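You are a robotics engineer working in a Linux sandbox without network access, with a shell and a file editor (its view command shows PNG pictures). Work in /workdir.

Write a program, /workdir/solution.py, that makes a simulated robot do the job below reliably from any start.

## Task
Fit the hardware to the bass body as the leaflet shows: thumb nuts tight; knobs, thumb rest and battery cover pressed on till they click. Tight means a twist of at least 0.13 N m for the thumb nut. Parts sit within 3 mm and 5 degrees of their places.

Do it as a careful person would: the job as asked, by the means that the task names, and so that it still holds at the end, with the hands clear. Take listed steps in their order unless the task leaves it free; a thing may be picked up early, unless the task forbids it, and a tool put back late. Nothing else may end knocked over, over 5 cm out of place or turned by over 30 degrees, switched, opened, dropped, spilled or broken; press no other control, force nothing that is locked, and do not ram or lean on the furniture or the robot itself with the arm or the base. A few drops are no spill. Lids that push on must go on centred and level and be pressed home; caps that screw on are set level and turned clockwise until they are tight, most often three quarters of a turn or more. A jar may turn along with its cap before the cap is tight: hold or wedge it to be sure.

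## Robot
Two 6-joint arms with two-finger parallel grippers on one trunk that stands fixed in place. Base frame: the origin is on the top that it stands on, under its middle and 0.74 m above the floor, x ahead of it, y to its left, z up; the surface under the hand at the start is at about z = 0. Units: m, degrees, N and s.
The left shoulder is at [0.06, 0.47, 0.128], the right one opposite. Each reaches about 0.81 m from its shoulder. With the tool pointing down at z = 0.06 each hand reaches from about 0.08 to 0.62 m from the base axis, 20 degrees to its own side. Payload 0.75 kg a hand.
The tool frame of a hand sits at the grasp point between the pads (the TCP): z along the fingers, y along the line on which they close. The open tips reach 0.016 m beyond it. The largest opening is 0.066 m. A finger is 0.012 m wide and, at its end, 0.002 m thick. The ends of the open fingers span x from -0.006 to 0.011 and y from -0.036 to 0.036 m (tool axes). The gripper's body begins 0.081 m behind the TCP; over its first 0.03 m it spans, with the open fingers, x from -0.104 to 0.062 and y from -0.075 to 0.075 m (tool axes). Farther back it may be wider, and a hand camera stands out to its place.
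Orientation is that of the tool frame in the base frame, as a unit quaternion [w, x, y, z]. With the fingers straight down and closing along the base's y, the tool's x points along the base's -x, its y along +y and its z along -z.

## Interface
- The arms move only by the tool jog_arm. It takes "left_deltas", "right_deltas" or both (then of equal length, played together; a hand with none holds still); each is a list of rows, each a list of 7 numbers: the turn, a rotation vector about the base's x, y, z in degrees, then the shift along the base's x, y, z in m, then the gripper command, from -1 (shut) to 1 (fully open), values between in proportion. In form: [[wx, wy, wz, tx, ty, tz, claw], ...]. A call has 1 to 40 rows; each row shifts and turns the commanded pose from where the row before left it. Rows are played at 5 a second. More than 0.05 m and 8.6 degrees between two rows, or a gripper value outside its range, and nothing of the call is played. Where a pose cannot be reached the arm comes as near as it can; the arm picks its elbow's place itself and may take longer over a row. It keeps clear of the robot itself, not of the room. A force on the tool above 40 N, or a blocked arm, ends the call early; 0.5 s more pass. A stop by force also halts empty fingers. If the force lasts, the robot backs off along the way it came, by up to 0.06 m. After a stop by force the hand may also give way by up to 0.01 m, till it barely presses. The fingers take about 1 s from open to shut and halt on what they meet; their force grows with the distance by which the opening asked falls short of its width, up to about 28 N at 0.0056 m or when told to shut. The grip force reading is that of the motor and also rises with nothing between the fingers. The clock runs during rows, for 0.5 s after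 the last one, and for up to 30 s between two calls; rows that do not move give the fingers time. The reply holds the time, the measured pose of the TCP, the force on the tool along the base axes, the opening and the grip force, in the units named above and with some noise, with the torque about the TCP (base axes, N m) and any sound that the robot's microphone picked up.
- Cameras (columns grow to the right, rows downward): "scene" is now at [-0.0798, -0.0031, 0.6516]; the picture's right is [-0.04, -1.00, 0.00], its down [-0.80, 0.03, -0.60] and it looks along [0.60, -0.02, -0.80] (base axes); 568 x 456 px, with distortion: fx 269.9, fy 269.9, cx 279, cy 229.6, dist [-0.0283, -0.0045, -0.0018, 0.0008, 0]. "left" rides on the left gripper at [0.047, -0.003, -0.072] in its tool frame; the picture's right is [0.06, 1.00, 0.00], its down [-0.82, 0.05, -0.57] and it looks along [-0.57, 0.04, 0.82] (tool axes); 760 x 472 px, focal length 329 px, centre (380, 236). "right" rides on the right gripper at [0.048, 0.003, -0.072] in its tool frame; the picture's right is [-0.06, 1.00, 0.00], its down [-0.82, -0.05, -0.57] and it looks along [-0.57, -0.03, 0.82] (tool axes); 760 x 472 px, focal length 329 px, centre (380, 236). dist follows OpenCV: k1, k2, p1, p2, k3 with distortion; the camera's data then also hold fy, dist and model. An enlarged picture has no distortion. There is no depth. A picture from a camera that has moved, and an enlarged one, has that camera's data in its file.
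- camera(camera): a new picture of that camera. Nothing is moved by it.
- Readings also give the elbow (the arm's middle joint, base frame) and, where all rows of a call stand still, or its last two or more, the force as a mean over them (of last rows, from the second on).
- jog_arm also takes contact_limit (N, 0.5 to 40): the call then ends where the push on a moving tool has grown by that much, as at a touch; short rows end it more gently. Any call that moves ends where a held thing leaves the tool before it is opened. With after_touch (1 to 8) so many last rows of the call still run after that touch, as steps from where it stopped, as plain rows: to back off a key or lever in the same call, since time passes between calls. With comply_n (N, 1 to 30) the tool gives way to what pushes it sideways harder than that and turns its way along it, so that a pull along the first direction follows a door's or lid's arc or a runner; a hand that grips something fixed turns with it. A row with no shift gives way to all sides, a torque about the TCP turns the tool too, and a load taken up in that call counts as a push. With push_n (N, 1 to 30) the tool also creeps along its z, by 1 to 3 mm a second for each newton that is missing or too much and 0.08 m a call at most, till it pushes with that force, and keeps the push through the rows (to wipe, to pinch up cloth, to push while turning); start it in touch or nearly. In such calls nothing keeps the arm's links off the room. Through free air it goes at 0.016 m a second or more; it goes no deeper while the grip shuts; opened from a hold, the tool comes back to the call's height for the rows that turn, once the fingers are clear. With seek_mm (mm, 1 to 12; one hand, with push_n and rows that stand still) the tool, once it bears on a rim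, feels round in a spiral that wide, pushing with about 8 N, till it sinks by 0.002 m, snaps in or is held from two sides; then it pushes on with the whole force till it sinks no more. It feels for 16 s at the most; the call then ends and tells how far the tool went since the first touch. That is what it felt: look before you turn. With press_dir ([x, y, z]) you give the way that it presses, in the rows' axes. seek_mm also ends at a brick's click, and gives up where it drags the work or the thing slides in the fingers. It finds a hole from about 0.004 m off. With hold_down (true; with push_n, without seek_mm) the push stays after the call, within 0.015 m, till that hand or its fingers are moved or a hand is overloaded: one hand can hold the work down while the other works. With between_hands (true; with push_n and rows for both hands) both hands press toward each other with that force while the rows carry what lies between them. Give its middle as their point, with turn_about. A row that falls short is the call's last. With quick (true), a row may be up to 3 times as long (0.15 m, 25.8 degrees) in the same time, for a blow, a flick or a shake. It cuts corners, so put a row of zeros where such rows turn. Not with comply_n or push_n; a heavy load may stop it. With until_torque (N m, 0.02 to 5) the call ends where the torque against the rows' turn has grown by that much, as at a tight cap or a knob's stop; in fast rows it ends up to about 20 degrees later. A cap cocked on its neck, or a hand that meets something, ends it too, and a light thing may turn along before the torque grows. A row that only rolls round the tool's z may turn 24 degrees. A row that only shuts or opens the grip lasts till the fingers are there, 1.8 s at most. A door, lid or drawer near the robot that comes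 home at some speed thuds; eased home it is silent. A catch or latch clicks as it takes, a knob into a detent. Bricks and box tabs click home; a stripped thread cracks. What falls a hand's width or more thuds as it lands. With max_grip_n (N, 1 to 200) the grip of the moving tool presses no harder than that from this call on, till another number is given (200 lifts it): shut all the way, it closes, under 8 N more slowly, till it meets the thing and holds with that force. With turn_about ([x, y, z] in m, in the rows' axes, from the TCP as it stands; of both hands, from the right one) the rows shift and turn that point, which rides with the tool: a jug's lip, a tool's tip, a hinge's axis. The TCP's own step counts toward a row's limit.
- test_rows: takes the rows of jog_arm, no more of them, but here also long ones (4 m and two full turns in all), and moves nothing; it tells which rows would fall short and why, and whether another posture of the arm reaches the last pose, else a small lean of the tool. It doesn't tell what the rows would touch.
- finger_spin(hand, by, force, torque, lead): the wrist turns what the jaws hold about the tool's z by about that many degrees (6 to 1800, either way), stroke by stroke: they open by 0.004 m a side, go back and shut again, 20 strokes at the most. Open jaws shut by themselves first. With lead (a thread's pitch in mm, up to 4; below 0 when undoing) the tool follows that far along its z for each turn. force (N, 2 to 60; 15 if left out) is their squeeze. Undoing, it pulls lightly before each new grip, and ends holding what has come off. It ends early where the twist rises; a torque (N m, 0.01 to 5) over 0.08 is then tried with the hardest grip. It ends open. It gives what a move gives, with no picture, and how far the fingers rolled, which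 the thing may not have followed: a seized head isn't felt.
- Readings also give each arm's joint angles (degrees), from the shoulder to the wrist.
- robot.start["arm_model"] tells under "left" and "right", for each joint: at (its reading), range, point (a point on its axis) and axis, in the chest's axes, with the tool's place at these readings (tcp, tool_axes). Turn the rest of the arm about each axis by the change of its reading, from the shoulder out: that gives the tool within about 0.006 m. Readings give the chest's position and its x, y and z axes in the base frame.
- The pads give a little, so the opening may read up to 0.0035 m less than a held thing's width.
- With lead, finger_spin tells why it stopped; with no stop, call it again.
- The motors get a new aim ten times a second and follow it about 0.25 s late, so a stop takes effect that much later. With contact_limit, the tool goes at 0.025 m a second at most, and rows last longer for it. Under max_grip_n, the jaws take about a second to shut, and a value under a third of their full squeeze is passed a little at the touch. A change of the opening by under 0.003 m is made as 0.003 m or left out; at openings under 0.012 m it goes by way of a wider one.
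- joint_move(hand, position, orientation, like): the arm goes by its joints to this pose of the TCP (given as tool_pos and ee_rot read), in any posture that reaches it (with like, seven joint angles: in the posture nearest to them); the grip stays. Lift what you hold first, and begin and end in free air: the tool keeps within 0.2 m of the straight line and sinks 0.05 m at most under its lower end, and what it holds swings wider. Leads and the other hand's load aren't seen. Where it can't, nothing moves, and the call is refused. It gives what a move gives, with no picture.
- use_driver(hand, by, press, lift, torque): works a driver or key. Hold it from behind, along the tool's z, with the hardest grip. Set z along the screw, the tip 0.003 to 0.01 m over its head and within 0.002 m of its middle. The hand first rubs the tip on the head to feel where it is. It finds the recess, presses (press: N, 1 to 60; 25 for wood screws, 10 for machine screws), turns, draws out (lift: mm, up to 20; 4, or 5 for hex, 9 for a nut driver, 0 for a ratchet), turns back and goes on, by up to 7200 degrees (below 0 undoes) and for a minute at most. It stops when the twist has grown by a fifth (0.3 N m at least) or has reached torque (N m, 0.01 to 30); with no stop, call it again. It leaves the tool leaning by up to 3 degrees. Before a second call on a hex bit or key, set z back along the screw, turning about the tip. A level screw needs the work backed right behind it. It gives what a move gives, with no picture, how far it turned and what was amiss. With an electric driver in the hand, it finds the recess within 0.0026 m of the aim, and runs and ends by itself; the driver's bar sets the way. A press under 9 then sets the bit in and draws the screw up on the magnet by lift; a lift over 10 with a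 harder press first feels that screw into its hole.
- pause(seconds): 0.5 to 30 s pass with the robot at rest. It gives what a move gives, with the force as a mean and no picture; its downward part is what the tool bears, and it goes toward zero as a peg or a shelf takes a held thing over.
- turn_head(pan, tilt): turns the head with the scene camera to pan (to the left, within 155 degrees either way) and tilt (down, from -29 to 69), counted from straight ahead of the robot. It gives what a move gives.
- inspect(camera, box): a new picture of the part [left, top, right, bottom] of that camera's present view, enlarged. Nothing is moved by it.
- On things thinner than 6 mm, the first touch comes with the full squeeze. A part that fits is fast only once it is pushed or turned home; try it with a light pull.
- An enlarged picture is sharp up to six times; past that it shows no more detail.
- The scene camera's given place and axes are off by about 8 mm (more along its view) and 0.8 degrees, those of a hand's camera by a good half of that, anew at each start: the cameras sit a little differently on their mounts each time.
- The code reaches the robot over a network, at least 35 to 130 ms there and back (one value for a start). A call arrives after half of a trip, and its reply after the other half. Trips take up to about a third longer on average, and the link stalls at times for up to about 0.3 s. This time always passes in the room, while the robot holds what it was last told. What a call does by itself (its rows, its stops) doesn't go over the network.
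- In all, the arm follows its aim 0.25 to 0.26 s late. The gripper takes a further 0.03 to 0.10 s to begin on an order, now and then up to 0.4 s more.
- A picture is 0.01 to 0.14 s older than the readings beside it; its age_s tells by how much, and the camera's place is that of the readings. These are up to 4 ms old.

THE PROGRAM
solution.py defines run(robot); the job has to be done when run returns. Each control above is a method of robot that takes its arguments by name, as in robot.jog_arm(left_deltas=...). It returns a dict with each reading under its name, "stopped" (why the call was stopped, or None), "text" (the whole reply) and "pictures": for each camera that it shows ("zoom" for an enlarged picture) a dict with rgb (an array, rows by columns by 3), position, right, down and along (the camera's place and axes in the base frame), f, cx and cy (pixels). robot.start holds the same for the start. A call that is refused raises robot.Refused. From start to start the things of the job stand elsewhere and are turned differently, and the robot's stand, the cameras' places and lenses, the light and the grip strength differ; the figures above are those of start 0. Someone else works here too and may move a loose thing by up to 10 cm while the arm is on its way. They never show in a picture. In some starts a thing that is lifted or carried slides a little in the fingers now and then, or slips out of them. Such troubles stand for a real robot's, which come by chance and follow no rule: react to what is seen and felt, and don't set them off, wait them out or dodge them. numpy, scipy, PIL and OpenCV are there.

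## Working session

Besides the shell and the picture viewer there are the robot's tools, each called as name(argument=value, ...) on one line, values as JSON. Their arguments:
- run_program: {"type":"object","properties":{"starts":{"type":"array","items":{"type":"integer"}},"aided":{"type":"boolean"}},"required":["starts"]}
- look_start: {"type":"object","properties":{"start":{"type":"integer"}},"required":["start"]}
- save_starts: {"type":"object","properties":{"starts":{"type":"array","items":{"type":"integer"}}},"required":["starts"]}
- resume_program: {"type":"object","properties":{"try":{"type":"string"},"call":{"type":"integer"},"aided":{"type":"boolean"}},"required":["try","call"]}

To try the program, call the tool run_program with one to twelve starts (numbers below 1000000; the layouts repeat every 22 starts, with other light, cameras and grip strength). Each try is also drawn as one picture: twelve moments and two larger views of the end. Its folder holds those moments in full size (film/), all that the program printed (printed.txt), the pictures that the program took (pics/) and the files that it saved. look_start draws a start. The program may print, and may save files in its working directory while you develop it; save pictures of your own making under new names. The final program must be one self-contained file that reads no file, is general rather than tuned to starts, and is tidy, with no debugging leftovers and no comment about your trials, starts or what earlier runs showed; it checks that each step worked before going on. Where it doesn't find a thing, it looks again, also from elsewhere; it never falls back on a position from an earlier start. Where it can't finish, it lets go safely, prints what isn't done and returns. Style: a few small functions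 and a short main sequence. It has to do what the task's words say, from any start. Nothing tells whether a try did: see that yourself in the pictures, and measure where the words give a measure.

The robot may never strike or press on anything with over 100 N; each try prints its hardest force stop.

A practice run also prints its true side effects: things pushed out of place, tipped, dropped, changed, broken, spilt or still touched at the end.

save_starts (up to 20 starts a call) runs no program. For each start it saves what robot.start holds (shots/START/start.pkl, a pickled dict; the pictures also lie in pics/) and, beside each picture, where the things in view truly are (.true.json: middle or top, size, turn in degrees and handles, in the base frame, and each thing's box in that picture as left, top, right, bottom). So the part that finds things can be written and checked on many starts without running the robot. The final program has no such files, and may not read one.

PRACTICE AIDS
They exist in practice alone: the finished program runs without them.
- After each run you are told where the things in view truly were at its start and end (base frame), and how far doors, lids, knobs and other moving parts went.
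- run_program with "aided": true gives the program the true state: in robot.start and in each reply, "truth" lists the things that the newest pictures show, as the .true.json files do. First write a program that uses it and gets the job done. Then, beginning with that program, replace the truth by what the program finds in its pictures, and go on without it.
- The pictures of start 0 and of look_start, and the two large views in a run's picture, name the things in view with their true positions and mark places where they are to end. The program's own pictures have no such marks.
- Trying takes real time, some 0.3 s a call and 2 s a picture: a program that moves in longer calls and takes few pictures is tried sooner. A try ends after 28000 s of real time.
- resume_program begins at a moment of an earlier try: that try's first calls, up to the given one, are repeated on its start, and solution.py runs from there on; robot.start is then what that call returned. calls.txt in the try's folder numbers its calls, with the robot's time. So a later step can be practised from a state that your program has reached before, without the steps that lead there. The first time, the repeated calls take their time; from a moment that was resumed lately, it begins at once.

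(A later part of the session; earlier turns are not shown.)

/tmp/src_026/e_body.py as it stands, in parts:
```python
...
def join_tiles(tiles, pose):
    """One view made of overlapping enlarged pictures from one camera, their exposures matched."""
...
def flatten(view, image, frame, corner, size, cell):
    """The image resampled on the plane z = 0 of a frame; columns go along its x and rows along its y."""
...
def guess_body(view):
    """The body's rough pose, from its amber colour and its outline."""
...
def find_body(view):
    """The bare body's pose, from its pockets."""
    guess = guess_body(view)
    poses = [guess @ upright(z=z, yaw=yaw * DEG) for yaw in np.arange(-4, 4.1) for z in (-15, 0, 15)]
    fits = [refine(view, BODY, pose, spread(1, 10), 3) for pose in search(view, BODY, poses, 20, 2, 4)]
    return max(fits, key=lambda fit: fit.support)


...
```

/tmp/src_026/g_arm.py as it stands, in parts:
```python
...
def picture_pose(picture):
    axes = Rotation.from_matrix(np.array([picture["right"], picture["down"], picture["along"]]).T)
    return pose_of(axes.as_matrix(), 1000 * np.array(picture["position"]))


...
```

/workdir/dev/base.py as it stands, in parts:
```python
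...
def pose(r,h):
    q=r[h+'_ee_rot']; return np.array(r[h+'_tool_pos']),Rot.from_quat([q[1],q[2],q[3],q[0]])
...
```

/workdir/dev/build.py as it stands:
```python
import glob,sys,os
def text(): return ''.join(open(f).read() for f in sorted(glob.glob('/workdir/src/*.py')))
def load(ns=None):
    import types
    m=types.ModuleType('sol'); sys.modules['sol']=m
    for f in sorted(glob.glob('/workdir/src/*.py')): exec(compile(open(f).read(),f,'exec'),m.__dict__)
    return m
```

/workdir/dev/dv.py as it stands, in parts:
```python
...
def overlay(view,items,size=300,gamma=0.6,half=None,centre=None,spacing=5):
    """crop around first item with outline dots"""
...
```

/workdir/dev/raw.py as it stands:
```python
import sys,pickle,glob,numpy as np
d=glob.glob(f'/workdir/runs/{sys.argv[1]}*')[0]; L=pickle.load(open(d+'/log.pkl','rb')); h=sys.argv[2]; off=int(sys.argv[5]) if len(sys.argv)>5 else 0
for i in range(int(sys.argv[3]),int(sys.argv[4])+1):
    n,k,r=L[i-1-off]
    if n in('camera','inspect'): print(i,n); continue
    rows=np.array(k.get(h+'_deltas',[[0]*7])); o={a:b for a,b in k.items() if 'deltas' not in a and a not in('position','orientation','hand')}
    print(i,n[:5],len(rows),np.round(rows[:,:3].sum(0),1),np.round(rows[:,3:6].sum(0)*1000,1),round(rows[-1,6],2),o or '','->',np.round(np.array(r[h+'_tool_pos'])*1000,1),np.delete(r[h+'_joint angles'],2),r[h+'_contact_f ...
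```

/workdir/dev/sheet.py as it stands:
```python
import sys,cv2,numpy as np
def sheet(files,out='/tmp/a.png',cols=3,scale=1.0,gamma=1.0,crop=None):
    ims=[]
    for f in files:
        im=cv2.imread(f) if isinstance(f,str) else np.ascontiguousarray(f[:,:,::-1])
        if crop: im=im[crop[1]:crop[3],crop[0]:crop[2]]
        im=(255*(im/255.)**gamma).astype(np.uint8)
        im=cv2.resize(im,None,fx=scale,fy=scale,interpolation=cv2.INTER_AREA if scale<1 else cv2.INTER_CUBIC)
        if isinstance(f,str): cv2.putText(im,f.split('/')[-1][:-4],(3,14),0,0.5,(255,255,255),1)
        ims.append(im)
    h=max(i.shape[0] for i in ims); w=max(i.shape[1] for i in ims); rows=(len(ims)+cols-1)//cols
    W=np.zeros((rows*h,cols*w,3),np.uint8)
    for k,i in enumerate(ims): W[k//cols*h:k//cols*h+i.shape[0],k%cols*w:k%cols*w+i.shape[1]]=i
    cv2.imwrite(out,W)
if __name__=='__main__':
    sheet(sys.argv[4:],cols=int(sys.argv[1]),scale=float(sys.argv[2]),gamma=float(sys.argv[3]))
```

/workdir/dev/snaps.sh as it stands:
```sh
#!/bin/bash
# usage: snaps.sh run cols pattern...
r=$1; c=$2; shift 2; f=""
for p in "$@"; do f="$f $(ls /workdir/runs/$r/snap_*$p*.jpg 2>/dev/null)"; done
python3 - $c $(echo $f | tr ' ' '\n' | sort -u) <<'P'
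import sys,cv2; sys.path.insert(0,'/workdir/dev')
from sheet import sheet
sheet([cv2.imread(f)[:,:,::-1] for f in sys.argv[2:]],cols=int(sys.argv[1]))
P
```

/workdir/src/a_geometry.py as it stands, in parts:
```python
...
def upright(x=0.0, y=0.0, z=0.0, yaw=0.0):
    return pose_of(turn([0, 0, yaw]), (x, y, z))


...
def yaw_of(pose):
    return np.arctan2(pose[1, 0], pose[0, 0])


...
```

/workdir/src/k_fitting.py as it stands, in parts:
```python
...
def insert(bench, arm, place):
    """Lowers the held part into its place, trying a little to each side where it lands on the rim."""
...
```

View /tmp/a.png

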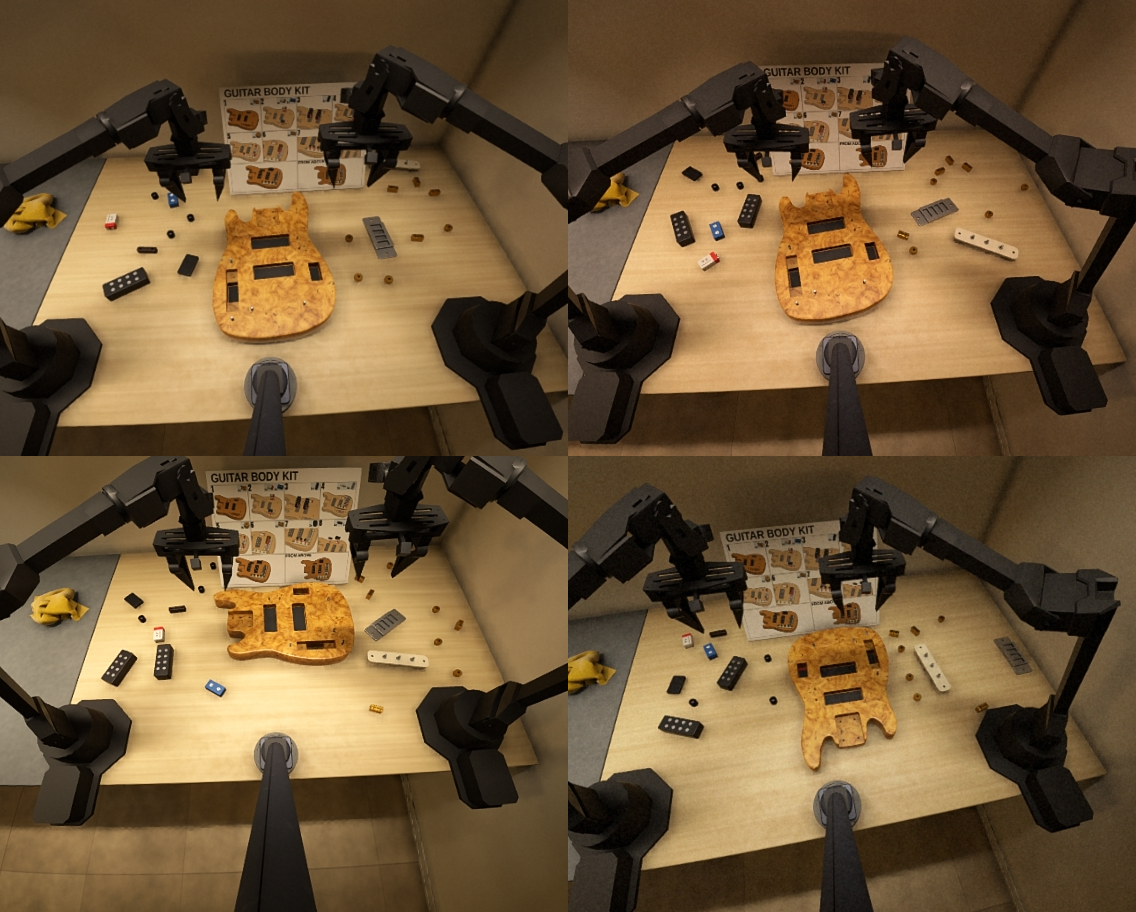

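```bash
cd /workdir/dev && cat > tsurv.py <<'E'
from dv import *
from PIL import Image
def tiles(d,a,b):
    T=[]
    for f in sorted(glob.glob(d+'/pics/*_zoom.json'))[a:b]:
        j=json.load(open(f)); j['rgb']=np.array(Image.open(f[:-4]+'png').convert('RGB')); T.append(j)
    return T
if __name__=='__main__':
    d='/workdir/runs/027_start40'; T=tiles(d,0,8); print(len(T),{k:v for k,v in T[0].items() if k!='rgb'})
    v=join_tiles(T,picture_pose(T[0])); g=guess_body(v); f=find_body(v); print(g[:3,3],yaw_of(g)/DEG,f.pose[:3,3],yaw_of(f.pose)/DEG,f.support)
    im=overlay(v,[(BODY,f.pose)],size=900,half=700,gamma=1); cv2.imwrite('/tmp/a.png',im[:,:,::-1])
E
python3 tsurv.py; python3 - <<'E'
import sys; sys.path.insert(0,'/workdir/dev')
from dv import *
for s in (27,33,35,37,38,39,41):
    b,_=pickle.load(open(f'/workdir/runs/027_start{s}/ck_0.pkl','rb')); print(s,b.table,[(p.kind.name,p.pose[:2,3].round()) for p in sorted(b.parts,key=lambda p:p.pose[1,3])[:2]])
W=pickle.load(open('/tmp/worlds.pkl','rb'))
for s,(tb,lf,B,T) in W.items(): n,P=min(T,key=lambda t:t[1][1,3]); print(s,tb,n,P[:2,3].round(),round(P[1,3]-tb[0]))
E
```

```text
8 {'position': [-0.0855, 0.0, 0.6452], 'right': [0.0006, -1.0, 0.0], 'down': [-0.8474, -0.0005, -0.531], 'along': [0.531, 0.0003, -0.8474], 'f': 673.7, 'cx': 763.0, 'cy': 459.8, 'age_s': 0.107}
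[ 308. -122.   40.] -5.999999999999997 [ 323.   -115.2    51.58] -1.075119334400203 0.27029555263563965
27 (np.int64(-650), np.int64(554), np.int64(744)) [('control plate', array([ 249., -529.])), ('saddle', array([ 397., -500.]))]
33 (np.int64(-662), np.int64(540), np.int64(768)) [('saddle', array([ 526., -516.])), ('thumb nut', array([ 319., -480.]))]
35 (np.int64(-606), np.int64(596), np.int64(758)) [('thumb nut', array([ 219., -430.])), ('saddle', array([ 584., -401.]))]
37 (np.int64(-646), np.int64(558), np.int64(734)) [('thumb nut', array([ 485., -538.])), ('saddle', array([ 523., -492.]))]
38 (np.int64(-648), np.int64(554), np.int64(756)) [('control plate', array([ 295., -512.])), ('saddle', array([ 225., -463.]))]
39 (np.int64(-662), np.int64(542), np.int64(762)) [('saddle', array([ 266., -516.])), ('saddle', array([ 440., -509.]))]
41 (np.int64(-654), np.int64(548), np.int64(742)) [('bridge plate', array([ 329., -589.])), ('thumb nut', array([ 504., -424.]))]
22 (np.int64(-652), np.int64(550), np.int64(750)) saddle [ 319. -553.] 99
23 (np.int64(-652), np.int64(550), np.int64(750)) saddle [ 365. -413.] 239
24 (np.int64(-600), np.int64(600), np.int64(750)) thumb nut [ 533. -505.] 95
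25 (np.int64(-652), np.int64(550), np.int64(750)) saddle [ 381. -528.] 124
26 (np.int64(-648), np.int64(554), np.int64(750)) thumb nut [ 463. -565.] 83
27 (np.int64(-652), np.int64(552), np.int64(752)) control plate [ 255. -527.] 125
28 (np.int64(-652), np.int64(550), np.int64(700)) thumb nut [ 390. -582.] 70
29 (np.int64(-652), np.int64(550), np.int64(750)) thumb nut [ 255. -546.] 106
30 (np.int64(-650), np.int64(552), np.int64(748)) thumb nut [ 503. -521.] 129
31 (np.int64(-600), np.int64(600), np.int64(700)) thumb nut [ 281. -514.] 86
32 (np.int64(-600), np.int64(602), np.int64(752)) saddle [ 424. -489.] 111
33 (np.int64(-650), np.int64(552), np.int64(748)) saddle [ 528. -514.] 136
```

View /tmp/a.png

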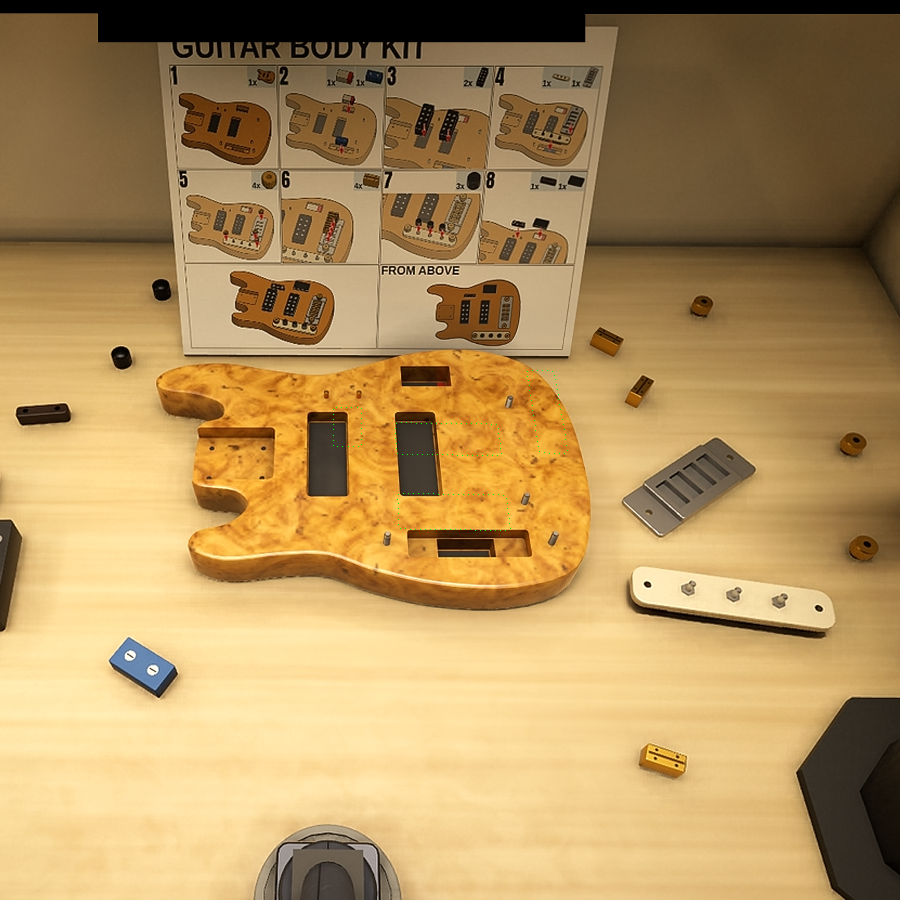

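```bash
cd /workdir/dev && python3 - <<'E'
from tsurv import *
ims=[]
for s in (40,34,41):
    T=tiles(f'/workdir/runs/027_start{s}',0,8); v=join_tiles(T,picture_pose(T[0])); print([t['f'] for t in T], v.pose[:3,3])
    flat,ok=flatten(v,v.smooth,upright(z=BODY_TOP),np.array([0,-450]),(175,225),4)
    a=np.log((flat[...,0]+10)/(flat[...,2]+10)); print(np.median(a),np.percentile(a,[10,30,70,90,97]))
    ims.append(np.hstack([flat,np.repeat(np.clip(a-np.median(a),0,.4)[...,None]*600,3,2)]).clip(0,255).astype(np.uint8))
cv2.imwrite('/tmp/a.png',cv2.resize(np.hstack(ims),None,fx=1.5,fy=1.5)[:,:,::-1])
E
```

```text
[673.7, 722.6, 673.7, 674.9, 722.6, 674.9, 1217.5, 1212.6] [-85.5   0.  645.2]
0.57087517 [0.35 0.47 0.68 1.36 1.55]
[806.7, 844.1, 808.4, 806.7, 842.7, 808.1, 1419.7, 1399.3] [-85.7  -0.  644.9]
0.6313529 [0.38 0.57 0.7  1.18 1.47]
[752.7, 793.8, 753.7, 753.0, 792.9, 754.0, 1324.0, 1313.8] [-85.6  -0.2 644.9]
0.57712495 [0.33 0.49 0.66 1.21 1.46]
```

View /tmp/a.png

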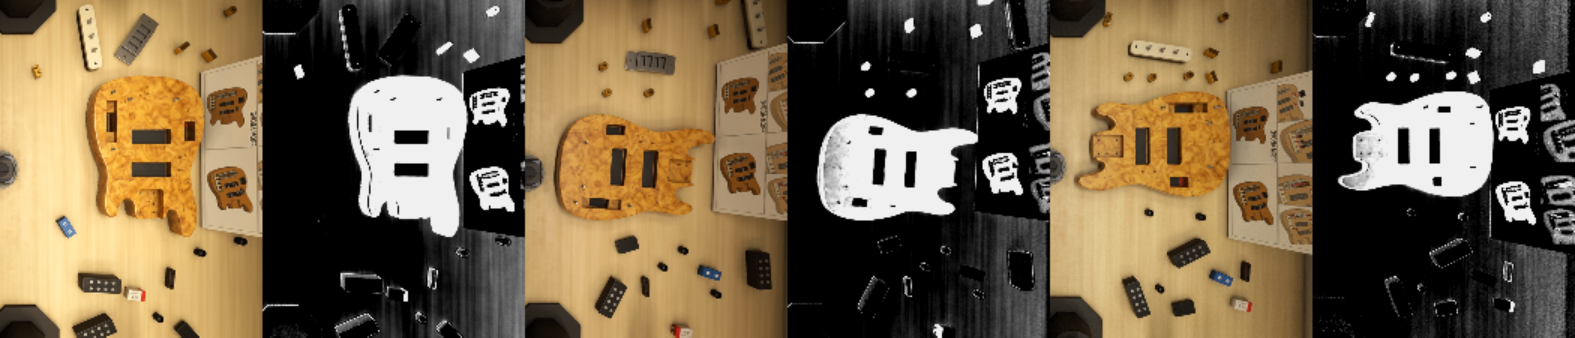

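```bash
cd /workdir && awk '$1>=60 && $1<=312' runs/027_start27/log.txt | grep -v " body \|settle\|down" | cut -c1-165 | head -70; python3 - <<'E'
import pickle,numpy as np
L=pickle.load(open('/workdir/runs/027_start27/log.pkl','rb')); last=None
for i,(n,k,r) in enumerate(L[:330]):
    for t in r.get('truth') or []:
        if 'block' in t['name']:
            s=(t['centre'],t['yaw'],t['tilt'],t['foot_top_z'])
            if s!=last and i>60: print(i+1,s)
            last=s
E
```

```text
61 149s   sight battery 0.88 0.38 1.00 [ 0.22 -0.28 -0.35] [ 0.78 -1.2  -0.45]
65 156s   grip 25.40 26.20 25.50 [ 0.33  0.24 -0.03] [ 0.57 -0.4   2.13]
67 162s    > jog_arm stopped in row 12 (right hand): the held thing left the tool 
67 162s TROUBLE battery stopped in row 12 (right hand): the held thing left the tool; the commanded pose is now the measured one
77 190s   examine battery 0.40 0.57 0.52 0.94 (264.2 -79.8 38.1 2.5°) 2.38 -2.65
79 194s   examine battery 0.79 0.79 0.73 0.76 (270.5 -78.7 5.8 -87.0°) 0.00 -34.03
79 194s TROUBLE battery no hand can take the battery
89 223s   examine battery 0.69 0.91 0.81 1.00 (260.8 -115.5 28.2 92.3°) 82.17 -12.05
89 223s TROUBLE battery no hand can take the battery
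99 252s   examine battery 0.82 0.82 0.65 1.00 (271.7 -112.7 20.2 92.8°) 180.00 -37.14
99 252s TROUBLE battery no hand can take the battery
109 281s   examine battery 0.00 0.00 0.00 0.00 (255.8 -115.4 4.0 0.0°) 0.00 -35.82
111 285s   examine battery 0.89 0.89 0.74 0.64 (282.7 -129.2 62.9 -33.3°) 90.00 15.36
111 285s LEG battery right 26.20 45.00 False (282.7 -129.2 62.9 -33.3°) (180.4 60.8 0.0 60.0°) 3.84
113 294s   sight battery 0.51 0.26 1.00 [0.17 0.59 0.32] [ 7.02  5.79 10.81]
113 294s TROUBLE battery the battery is not where it was
123 320s   examine battery 0.00 0.00 0.00 0.00 (238.5 -90.3 38.5 0.0°) 0.00 -1.29
125 324s   examine battery 0.00 0.00 0.00 0.00 (254.6 -113.7 1.3 0.0°) 0.00 -38.55
132 331s   again [0. 0. 0.] [1.2  0.06 0.  ]
136 346s   examine battery 0.51 0.51 0.43 0.67 (235.5 -0.8 9.7 -155.2°) 90.00 -43.12
138 350s   examine battery 0.43 0.53 0.47 0.73 (228.8 7.9 20.6 -178.1°) 91.53 -2.93
142 366s   examine battery 0.57 0.57 0.43 0.95 (271.3 -94.4 42.5 -87.3°) 0.00 2.68
144 370s   examine battery 0.87 0.87 0.74 0.70 (264.0 -129.8 67.7 -97.8°) 90.00 17.03
144 370s LEG battery right 26.20 45.00 False (264.0 -129.8 67.7 -97.8°) (190.9 60.2 0.0 -120.0°) 3.82
146 380s   sight battery 0.60 0.32 1.00 [ 0.09  0.09 -0.13] [ 12.85   8.89 -11.53]
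146 380s TROUBLE battery the battery has been moved
151 389s LEG battery right 26.20 56.25 False (276.8 -120.9 56.2 -98.0°) (320.7 -120.9 40.0 180.0°) 4.38
154 400s   sight battery 0.50 0.21 1.00 [ 0.13  0.73 -0.94] [-16.06  -3.9    2.72]
154 400s TROUBLE battery the battery is not where it was
165 430s   examine battery 0.00 0.00 0.00 0.00 (254.6 -111.3 3.1 0.0°) 0.00 -36.75
167 434s   examine battery 0.85 0.85 0.72 0.80 (282.2 -129.3 67.2 125.4°) 90.02 16.50
167 434s LEG battery right 26.20 45.00 False (282.2 -129.3 67.2 125.4°) (179.9 60.7 0.0 -120.0°) 3.84
169 442s   sight battery 0.57 0.28 1.00 [0.1  0.55 0.08] [-7.73  3.57 -3.4 ]
172 448s   grip 0.00 26.20 19.70 [-0.12  0.06 -0.16] [-0.96  0.53  0.4 ]
173 450s TROUBLE battery the fingers missed the battery
183 477s   examine battery 0.00 0.00 0.00 0.00 (256.2 -114.6 2.7 0.0°) 0.00 -37.16
185 481s   examine battery 0.00 0.00 0.00 0.00 (248.0 -70.4 0.7 0.0°) 0.00 -39.14
192 487s   again [0. 0. 0.] [1.2  0.06 0.  ]
196 502s   examine battery 0.48 0.57 0.43 0.71 (228.3 1.8 19.2 -174.5°) 145.92 -24.15
198 507s   examine battery 0.44 0.55 0.41 0.67 (225.6 -20.3 58.2 98.3°) 78.41 38.02
202 522s   examine battery 0.00 0.00 0.00 0.00 (254.1 -110.6 1.6 0.0°) 0.00 -38.27
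204 526s   examine battery 0.00 0.00 0.00 0.00 (247.7 -70.4 1.1 0.0°) 0.00 -38.69
208 539s   examine battery 0.00 0.00 0.00 0.00 (204.8 12.8 0.2 0.0°) 0.00 0.33
210 544s   examine battery 0.00 0.00 0.00 0.00 (226.4 -34.6 39.7 0.0°) 0.00 -0.17
214 557s   examine battery 0.00 0.00 0.00 0.00 (256.5 -112.3 6.4 0.0°) 0.00 -33.43
216 561s   examine battery 0.58 0.66 0.61 0.78 (269.1 -128.4 41.4 -90.9°) 27.31 3.71
216 561s LEG battery right 26.20 11.25 False (269.1 -128.4 41.4 -90.9°) (196.0 -172.2 0.0 90.0°) 1.50
218 572s   sight battery 0.51 0.23 1.00 [-0.1   0.16 -4.82] [ 1.58 11.58 -5.97]
218 572s TROUBLE battery the battery is not where it was
228 596s   examine battery 0.00 0.00 0.00 0.00 (237.0 -90.4 38.8 0.0°) 0.00 -0.99
230 600s   examine battery 0.00 0.00 0.00 0.00 (256.3 -114.1 1.7 0.0°) 0.00 -38.16
237 606s   again [0. 0. 0.] [1.2  0.06 0.  ]
241 622s   examine battery 0.47 0.60 0.41 0.66 (234.2 1.9 20.9 -151.3°) 122.15 -24.97
245 637s   examine battery 0.00 0.00 0.00 0.00 (256.4 -113.6 1.9 0.0°) 0.00 -37.88
247 641s   examine battery 0.75 0.75 0.56 0.96 (271.7 -125.3 50.7 -87.3°) 179.99 -6.58
247 641s LEG battery right 48.40 56.25 False (272.3 -127.4 57.2 -87.3°) (322.3 -129.6 53.1 105.0°) 5.73
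249 652s   sight battery 0.53 0.24 1.00 [0.08 0.07 0.61] [18.53  1.79  4.7 ]
249 652s TROUBLE battery the battery is not where it was
259 675s   examine battery 0.00 0.00 0.00 0.00 (256.1 -114.0 2.4 0.0°) 0.00 -37.42
261 679s   examine battery 0.00 0.00 0.00 0.00 (246.5 -70.3 1.7 0.0°) 0.00 -38.10
268 686s   again [0. 0. 0.] [1.2  0.06 0.  ]
272 702s   examine battery 0.40 0.82 0.72 0.66 (222.3 1.6 29.9 10.1°) 118.27 -1.37
272 702s TROUBLE battery no hand can take the battery
283 718s   again [0. 0. 0.] [1.2  0.06 0.  ]
288 734s   examine battery 0.57 0.57 0.36 0.79 (233.0 1.4 19.2 -18.0°) 89.99 -4.49
290 739s   examine battery 0.48 0.48 0.39 0.68 (214.3 5.9 64.7 61.2°) 90.00 40.94
294 753s   examine battery 0.55 0.86 0.76 0.76 (235.0 4.5 20.1 -172.1°) 62.69 -0.25
294 753s LEG battery left 26.20 33.75 False (235.0 4.6 20.3 -172.1°) (205.8 4.6 0.0 -45.0°) 2.54
294 753s TROUBLE battery no clear way for the arm
299 767s LEG battery right 26.20 33.75 False (235.0 4.6 20.3 -172.1°) (205.8 4.6 0.0 30.0°) 2.54
65 ([0.218, 0.001, 0.009], -135.0, 0, [0.0, 0.018])
66 ([0.218, 0.0, 0.014], -135.0, 1, [0.005, 0.023])
67 ([0.233, 0.004, 0.025], -171.0, 62, [-0.001, 0.051])
310 ([0.233, 0.002, 0.025], -171.0, 63, [-0.001, 0.051])
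311 ([0.232, 0.002, 0.029], -170.0, 63, [0.004, 0.055])
312 ([0.209, 0.005, 0.037], -45.0, 1, [0.028, 0.046])
314 ([0.211, 0.006, 0.015], -45.0, 1, [0.006, 0.024])
315 ([0.211, 0.006, 0.009], -45.0, 1, [0.0, 0.018])
316 ([0.211, 0.006, 0.009], -45.0, 0, [0.0, 0.018])
324 ([0.211, 0.006, 0.009], -45.0, 0, [0.0, 0.017])
325 ([0.21, 0.006, 0.015], -45.0, 1, [0.006, 0.024])
326 ([0.47, -0.079, 0.071], -87.0, 0, [0.062, 0.079])
329 ([0.473, -0.079, 0.053], -86.0, 0, [0.044, 0.062])
```

```bash
cd /workdir && dev/snaps.sh 027_start27 6 007 0089 010 0113 014 0154 016 017 0218 0249 0272; python3 dev/raw.py 027_start27 right 63 72 | cut -c1-220
```

```text
63 jog_a 6 [0.3 0.2 0.2] [  2.3  -0.9 -10.7] 0.22  -> [212.8   1.3  26.1] [  71.8   33.5   79.9    0.7   65.1 -155.1] [-1.4, -0.4, 3.5] 0.0397 
64 jog_a 3 [-0.1 -0.5 -0.1] [-0.7  2.2  0.4] 0.22  -> [211.8   1.7  23.6] [  72.1   34.    79.7    0.2   65.3 -154.3] [-1.3, -3.3, 2.4] 0.0397 
65 jog_a 1 [0. 0. 0.] [0. 0. 0.] -1.0 {'max_grip_n': 200} -> [212.5   1.4  22.2] [  72.1   34.1   79.6    0.    65.3 -154.3] [-1.5, -5.8, 1.1] 0.0254 
66 jog_a 9 [ 1.4 -0.4  0. ] [ 0.7  2.4 25. ] -1.0  -> [212.4   1.3  27.4] [ 7.210e+01  3.410e+01  7.870e+01 -1.000e-01  6.680e+01 -1.542e+02] [3.5, 6.5, -2.7] 0.0254 
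67 jog_a 40 [   1.6    4.3 -281.4] [235.8 -70.5  45. ] -1.0  -> [268.5  -0.3  91.7] [ 66.5  33.8  66.4  -1.3  79.2 -93.7] [1.4, 3.3, 1.4] 0.0 stopped in row 12 (right hand): the held thing left the tool; the comm
68 pause 1 [0 0 0] [0 0 0] 0 {'seconds': 1} -> [268.5  -0.4  91.6] [ 66.5  33.8  66.4  -1.2  79.2 -93.7] [1.0, 2.5, 1.6] 0.0 
69 jog_a 1 [0. 0. 0.] [0. 0. 0.] -0.7  -> [268.5  -0.5  91.5] [ 66.5  33.8  66.5  -1.2  79.2 -93.7] [1.4, 3.3, 0.7] 0.01 
70 jog_a 7 [ 1.3 -0.6  0.5] [-2.9  1.4 38.1] -0.7  -> [267.8   0.  113.6] [ 66.7  33.6  62.5  -1.3  83.9 -93.9] [0.1, -0.5, -4.1] 0.01 
71 jog_a 37 [   4.1    1.1 -158.9] [  36.3 -473.5  159.9] -0.7  -> [ 307.3 -469.2  296.3] [  1.4 -20.4  97.7  -1.6 101.8  -1.2] [5.7, 0.5, 4.0] 0.01 
72 joint 1 [0 0 0] [0 0 0] 0  -> [ 302.6 -469.7  275.2] [ 2.000e-01 -2.060e+01  1.019e+02 -1.000e-01  9.990e+01 -3.000e-01] [5.9, -0.2, 3.9] 0.01 
```

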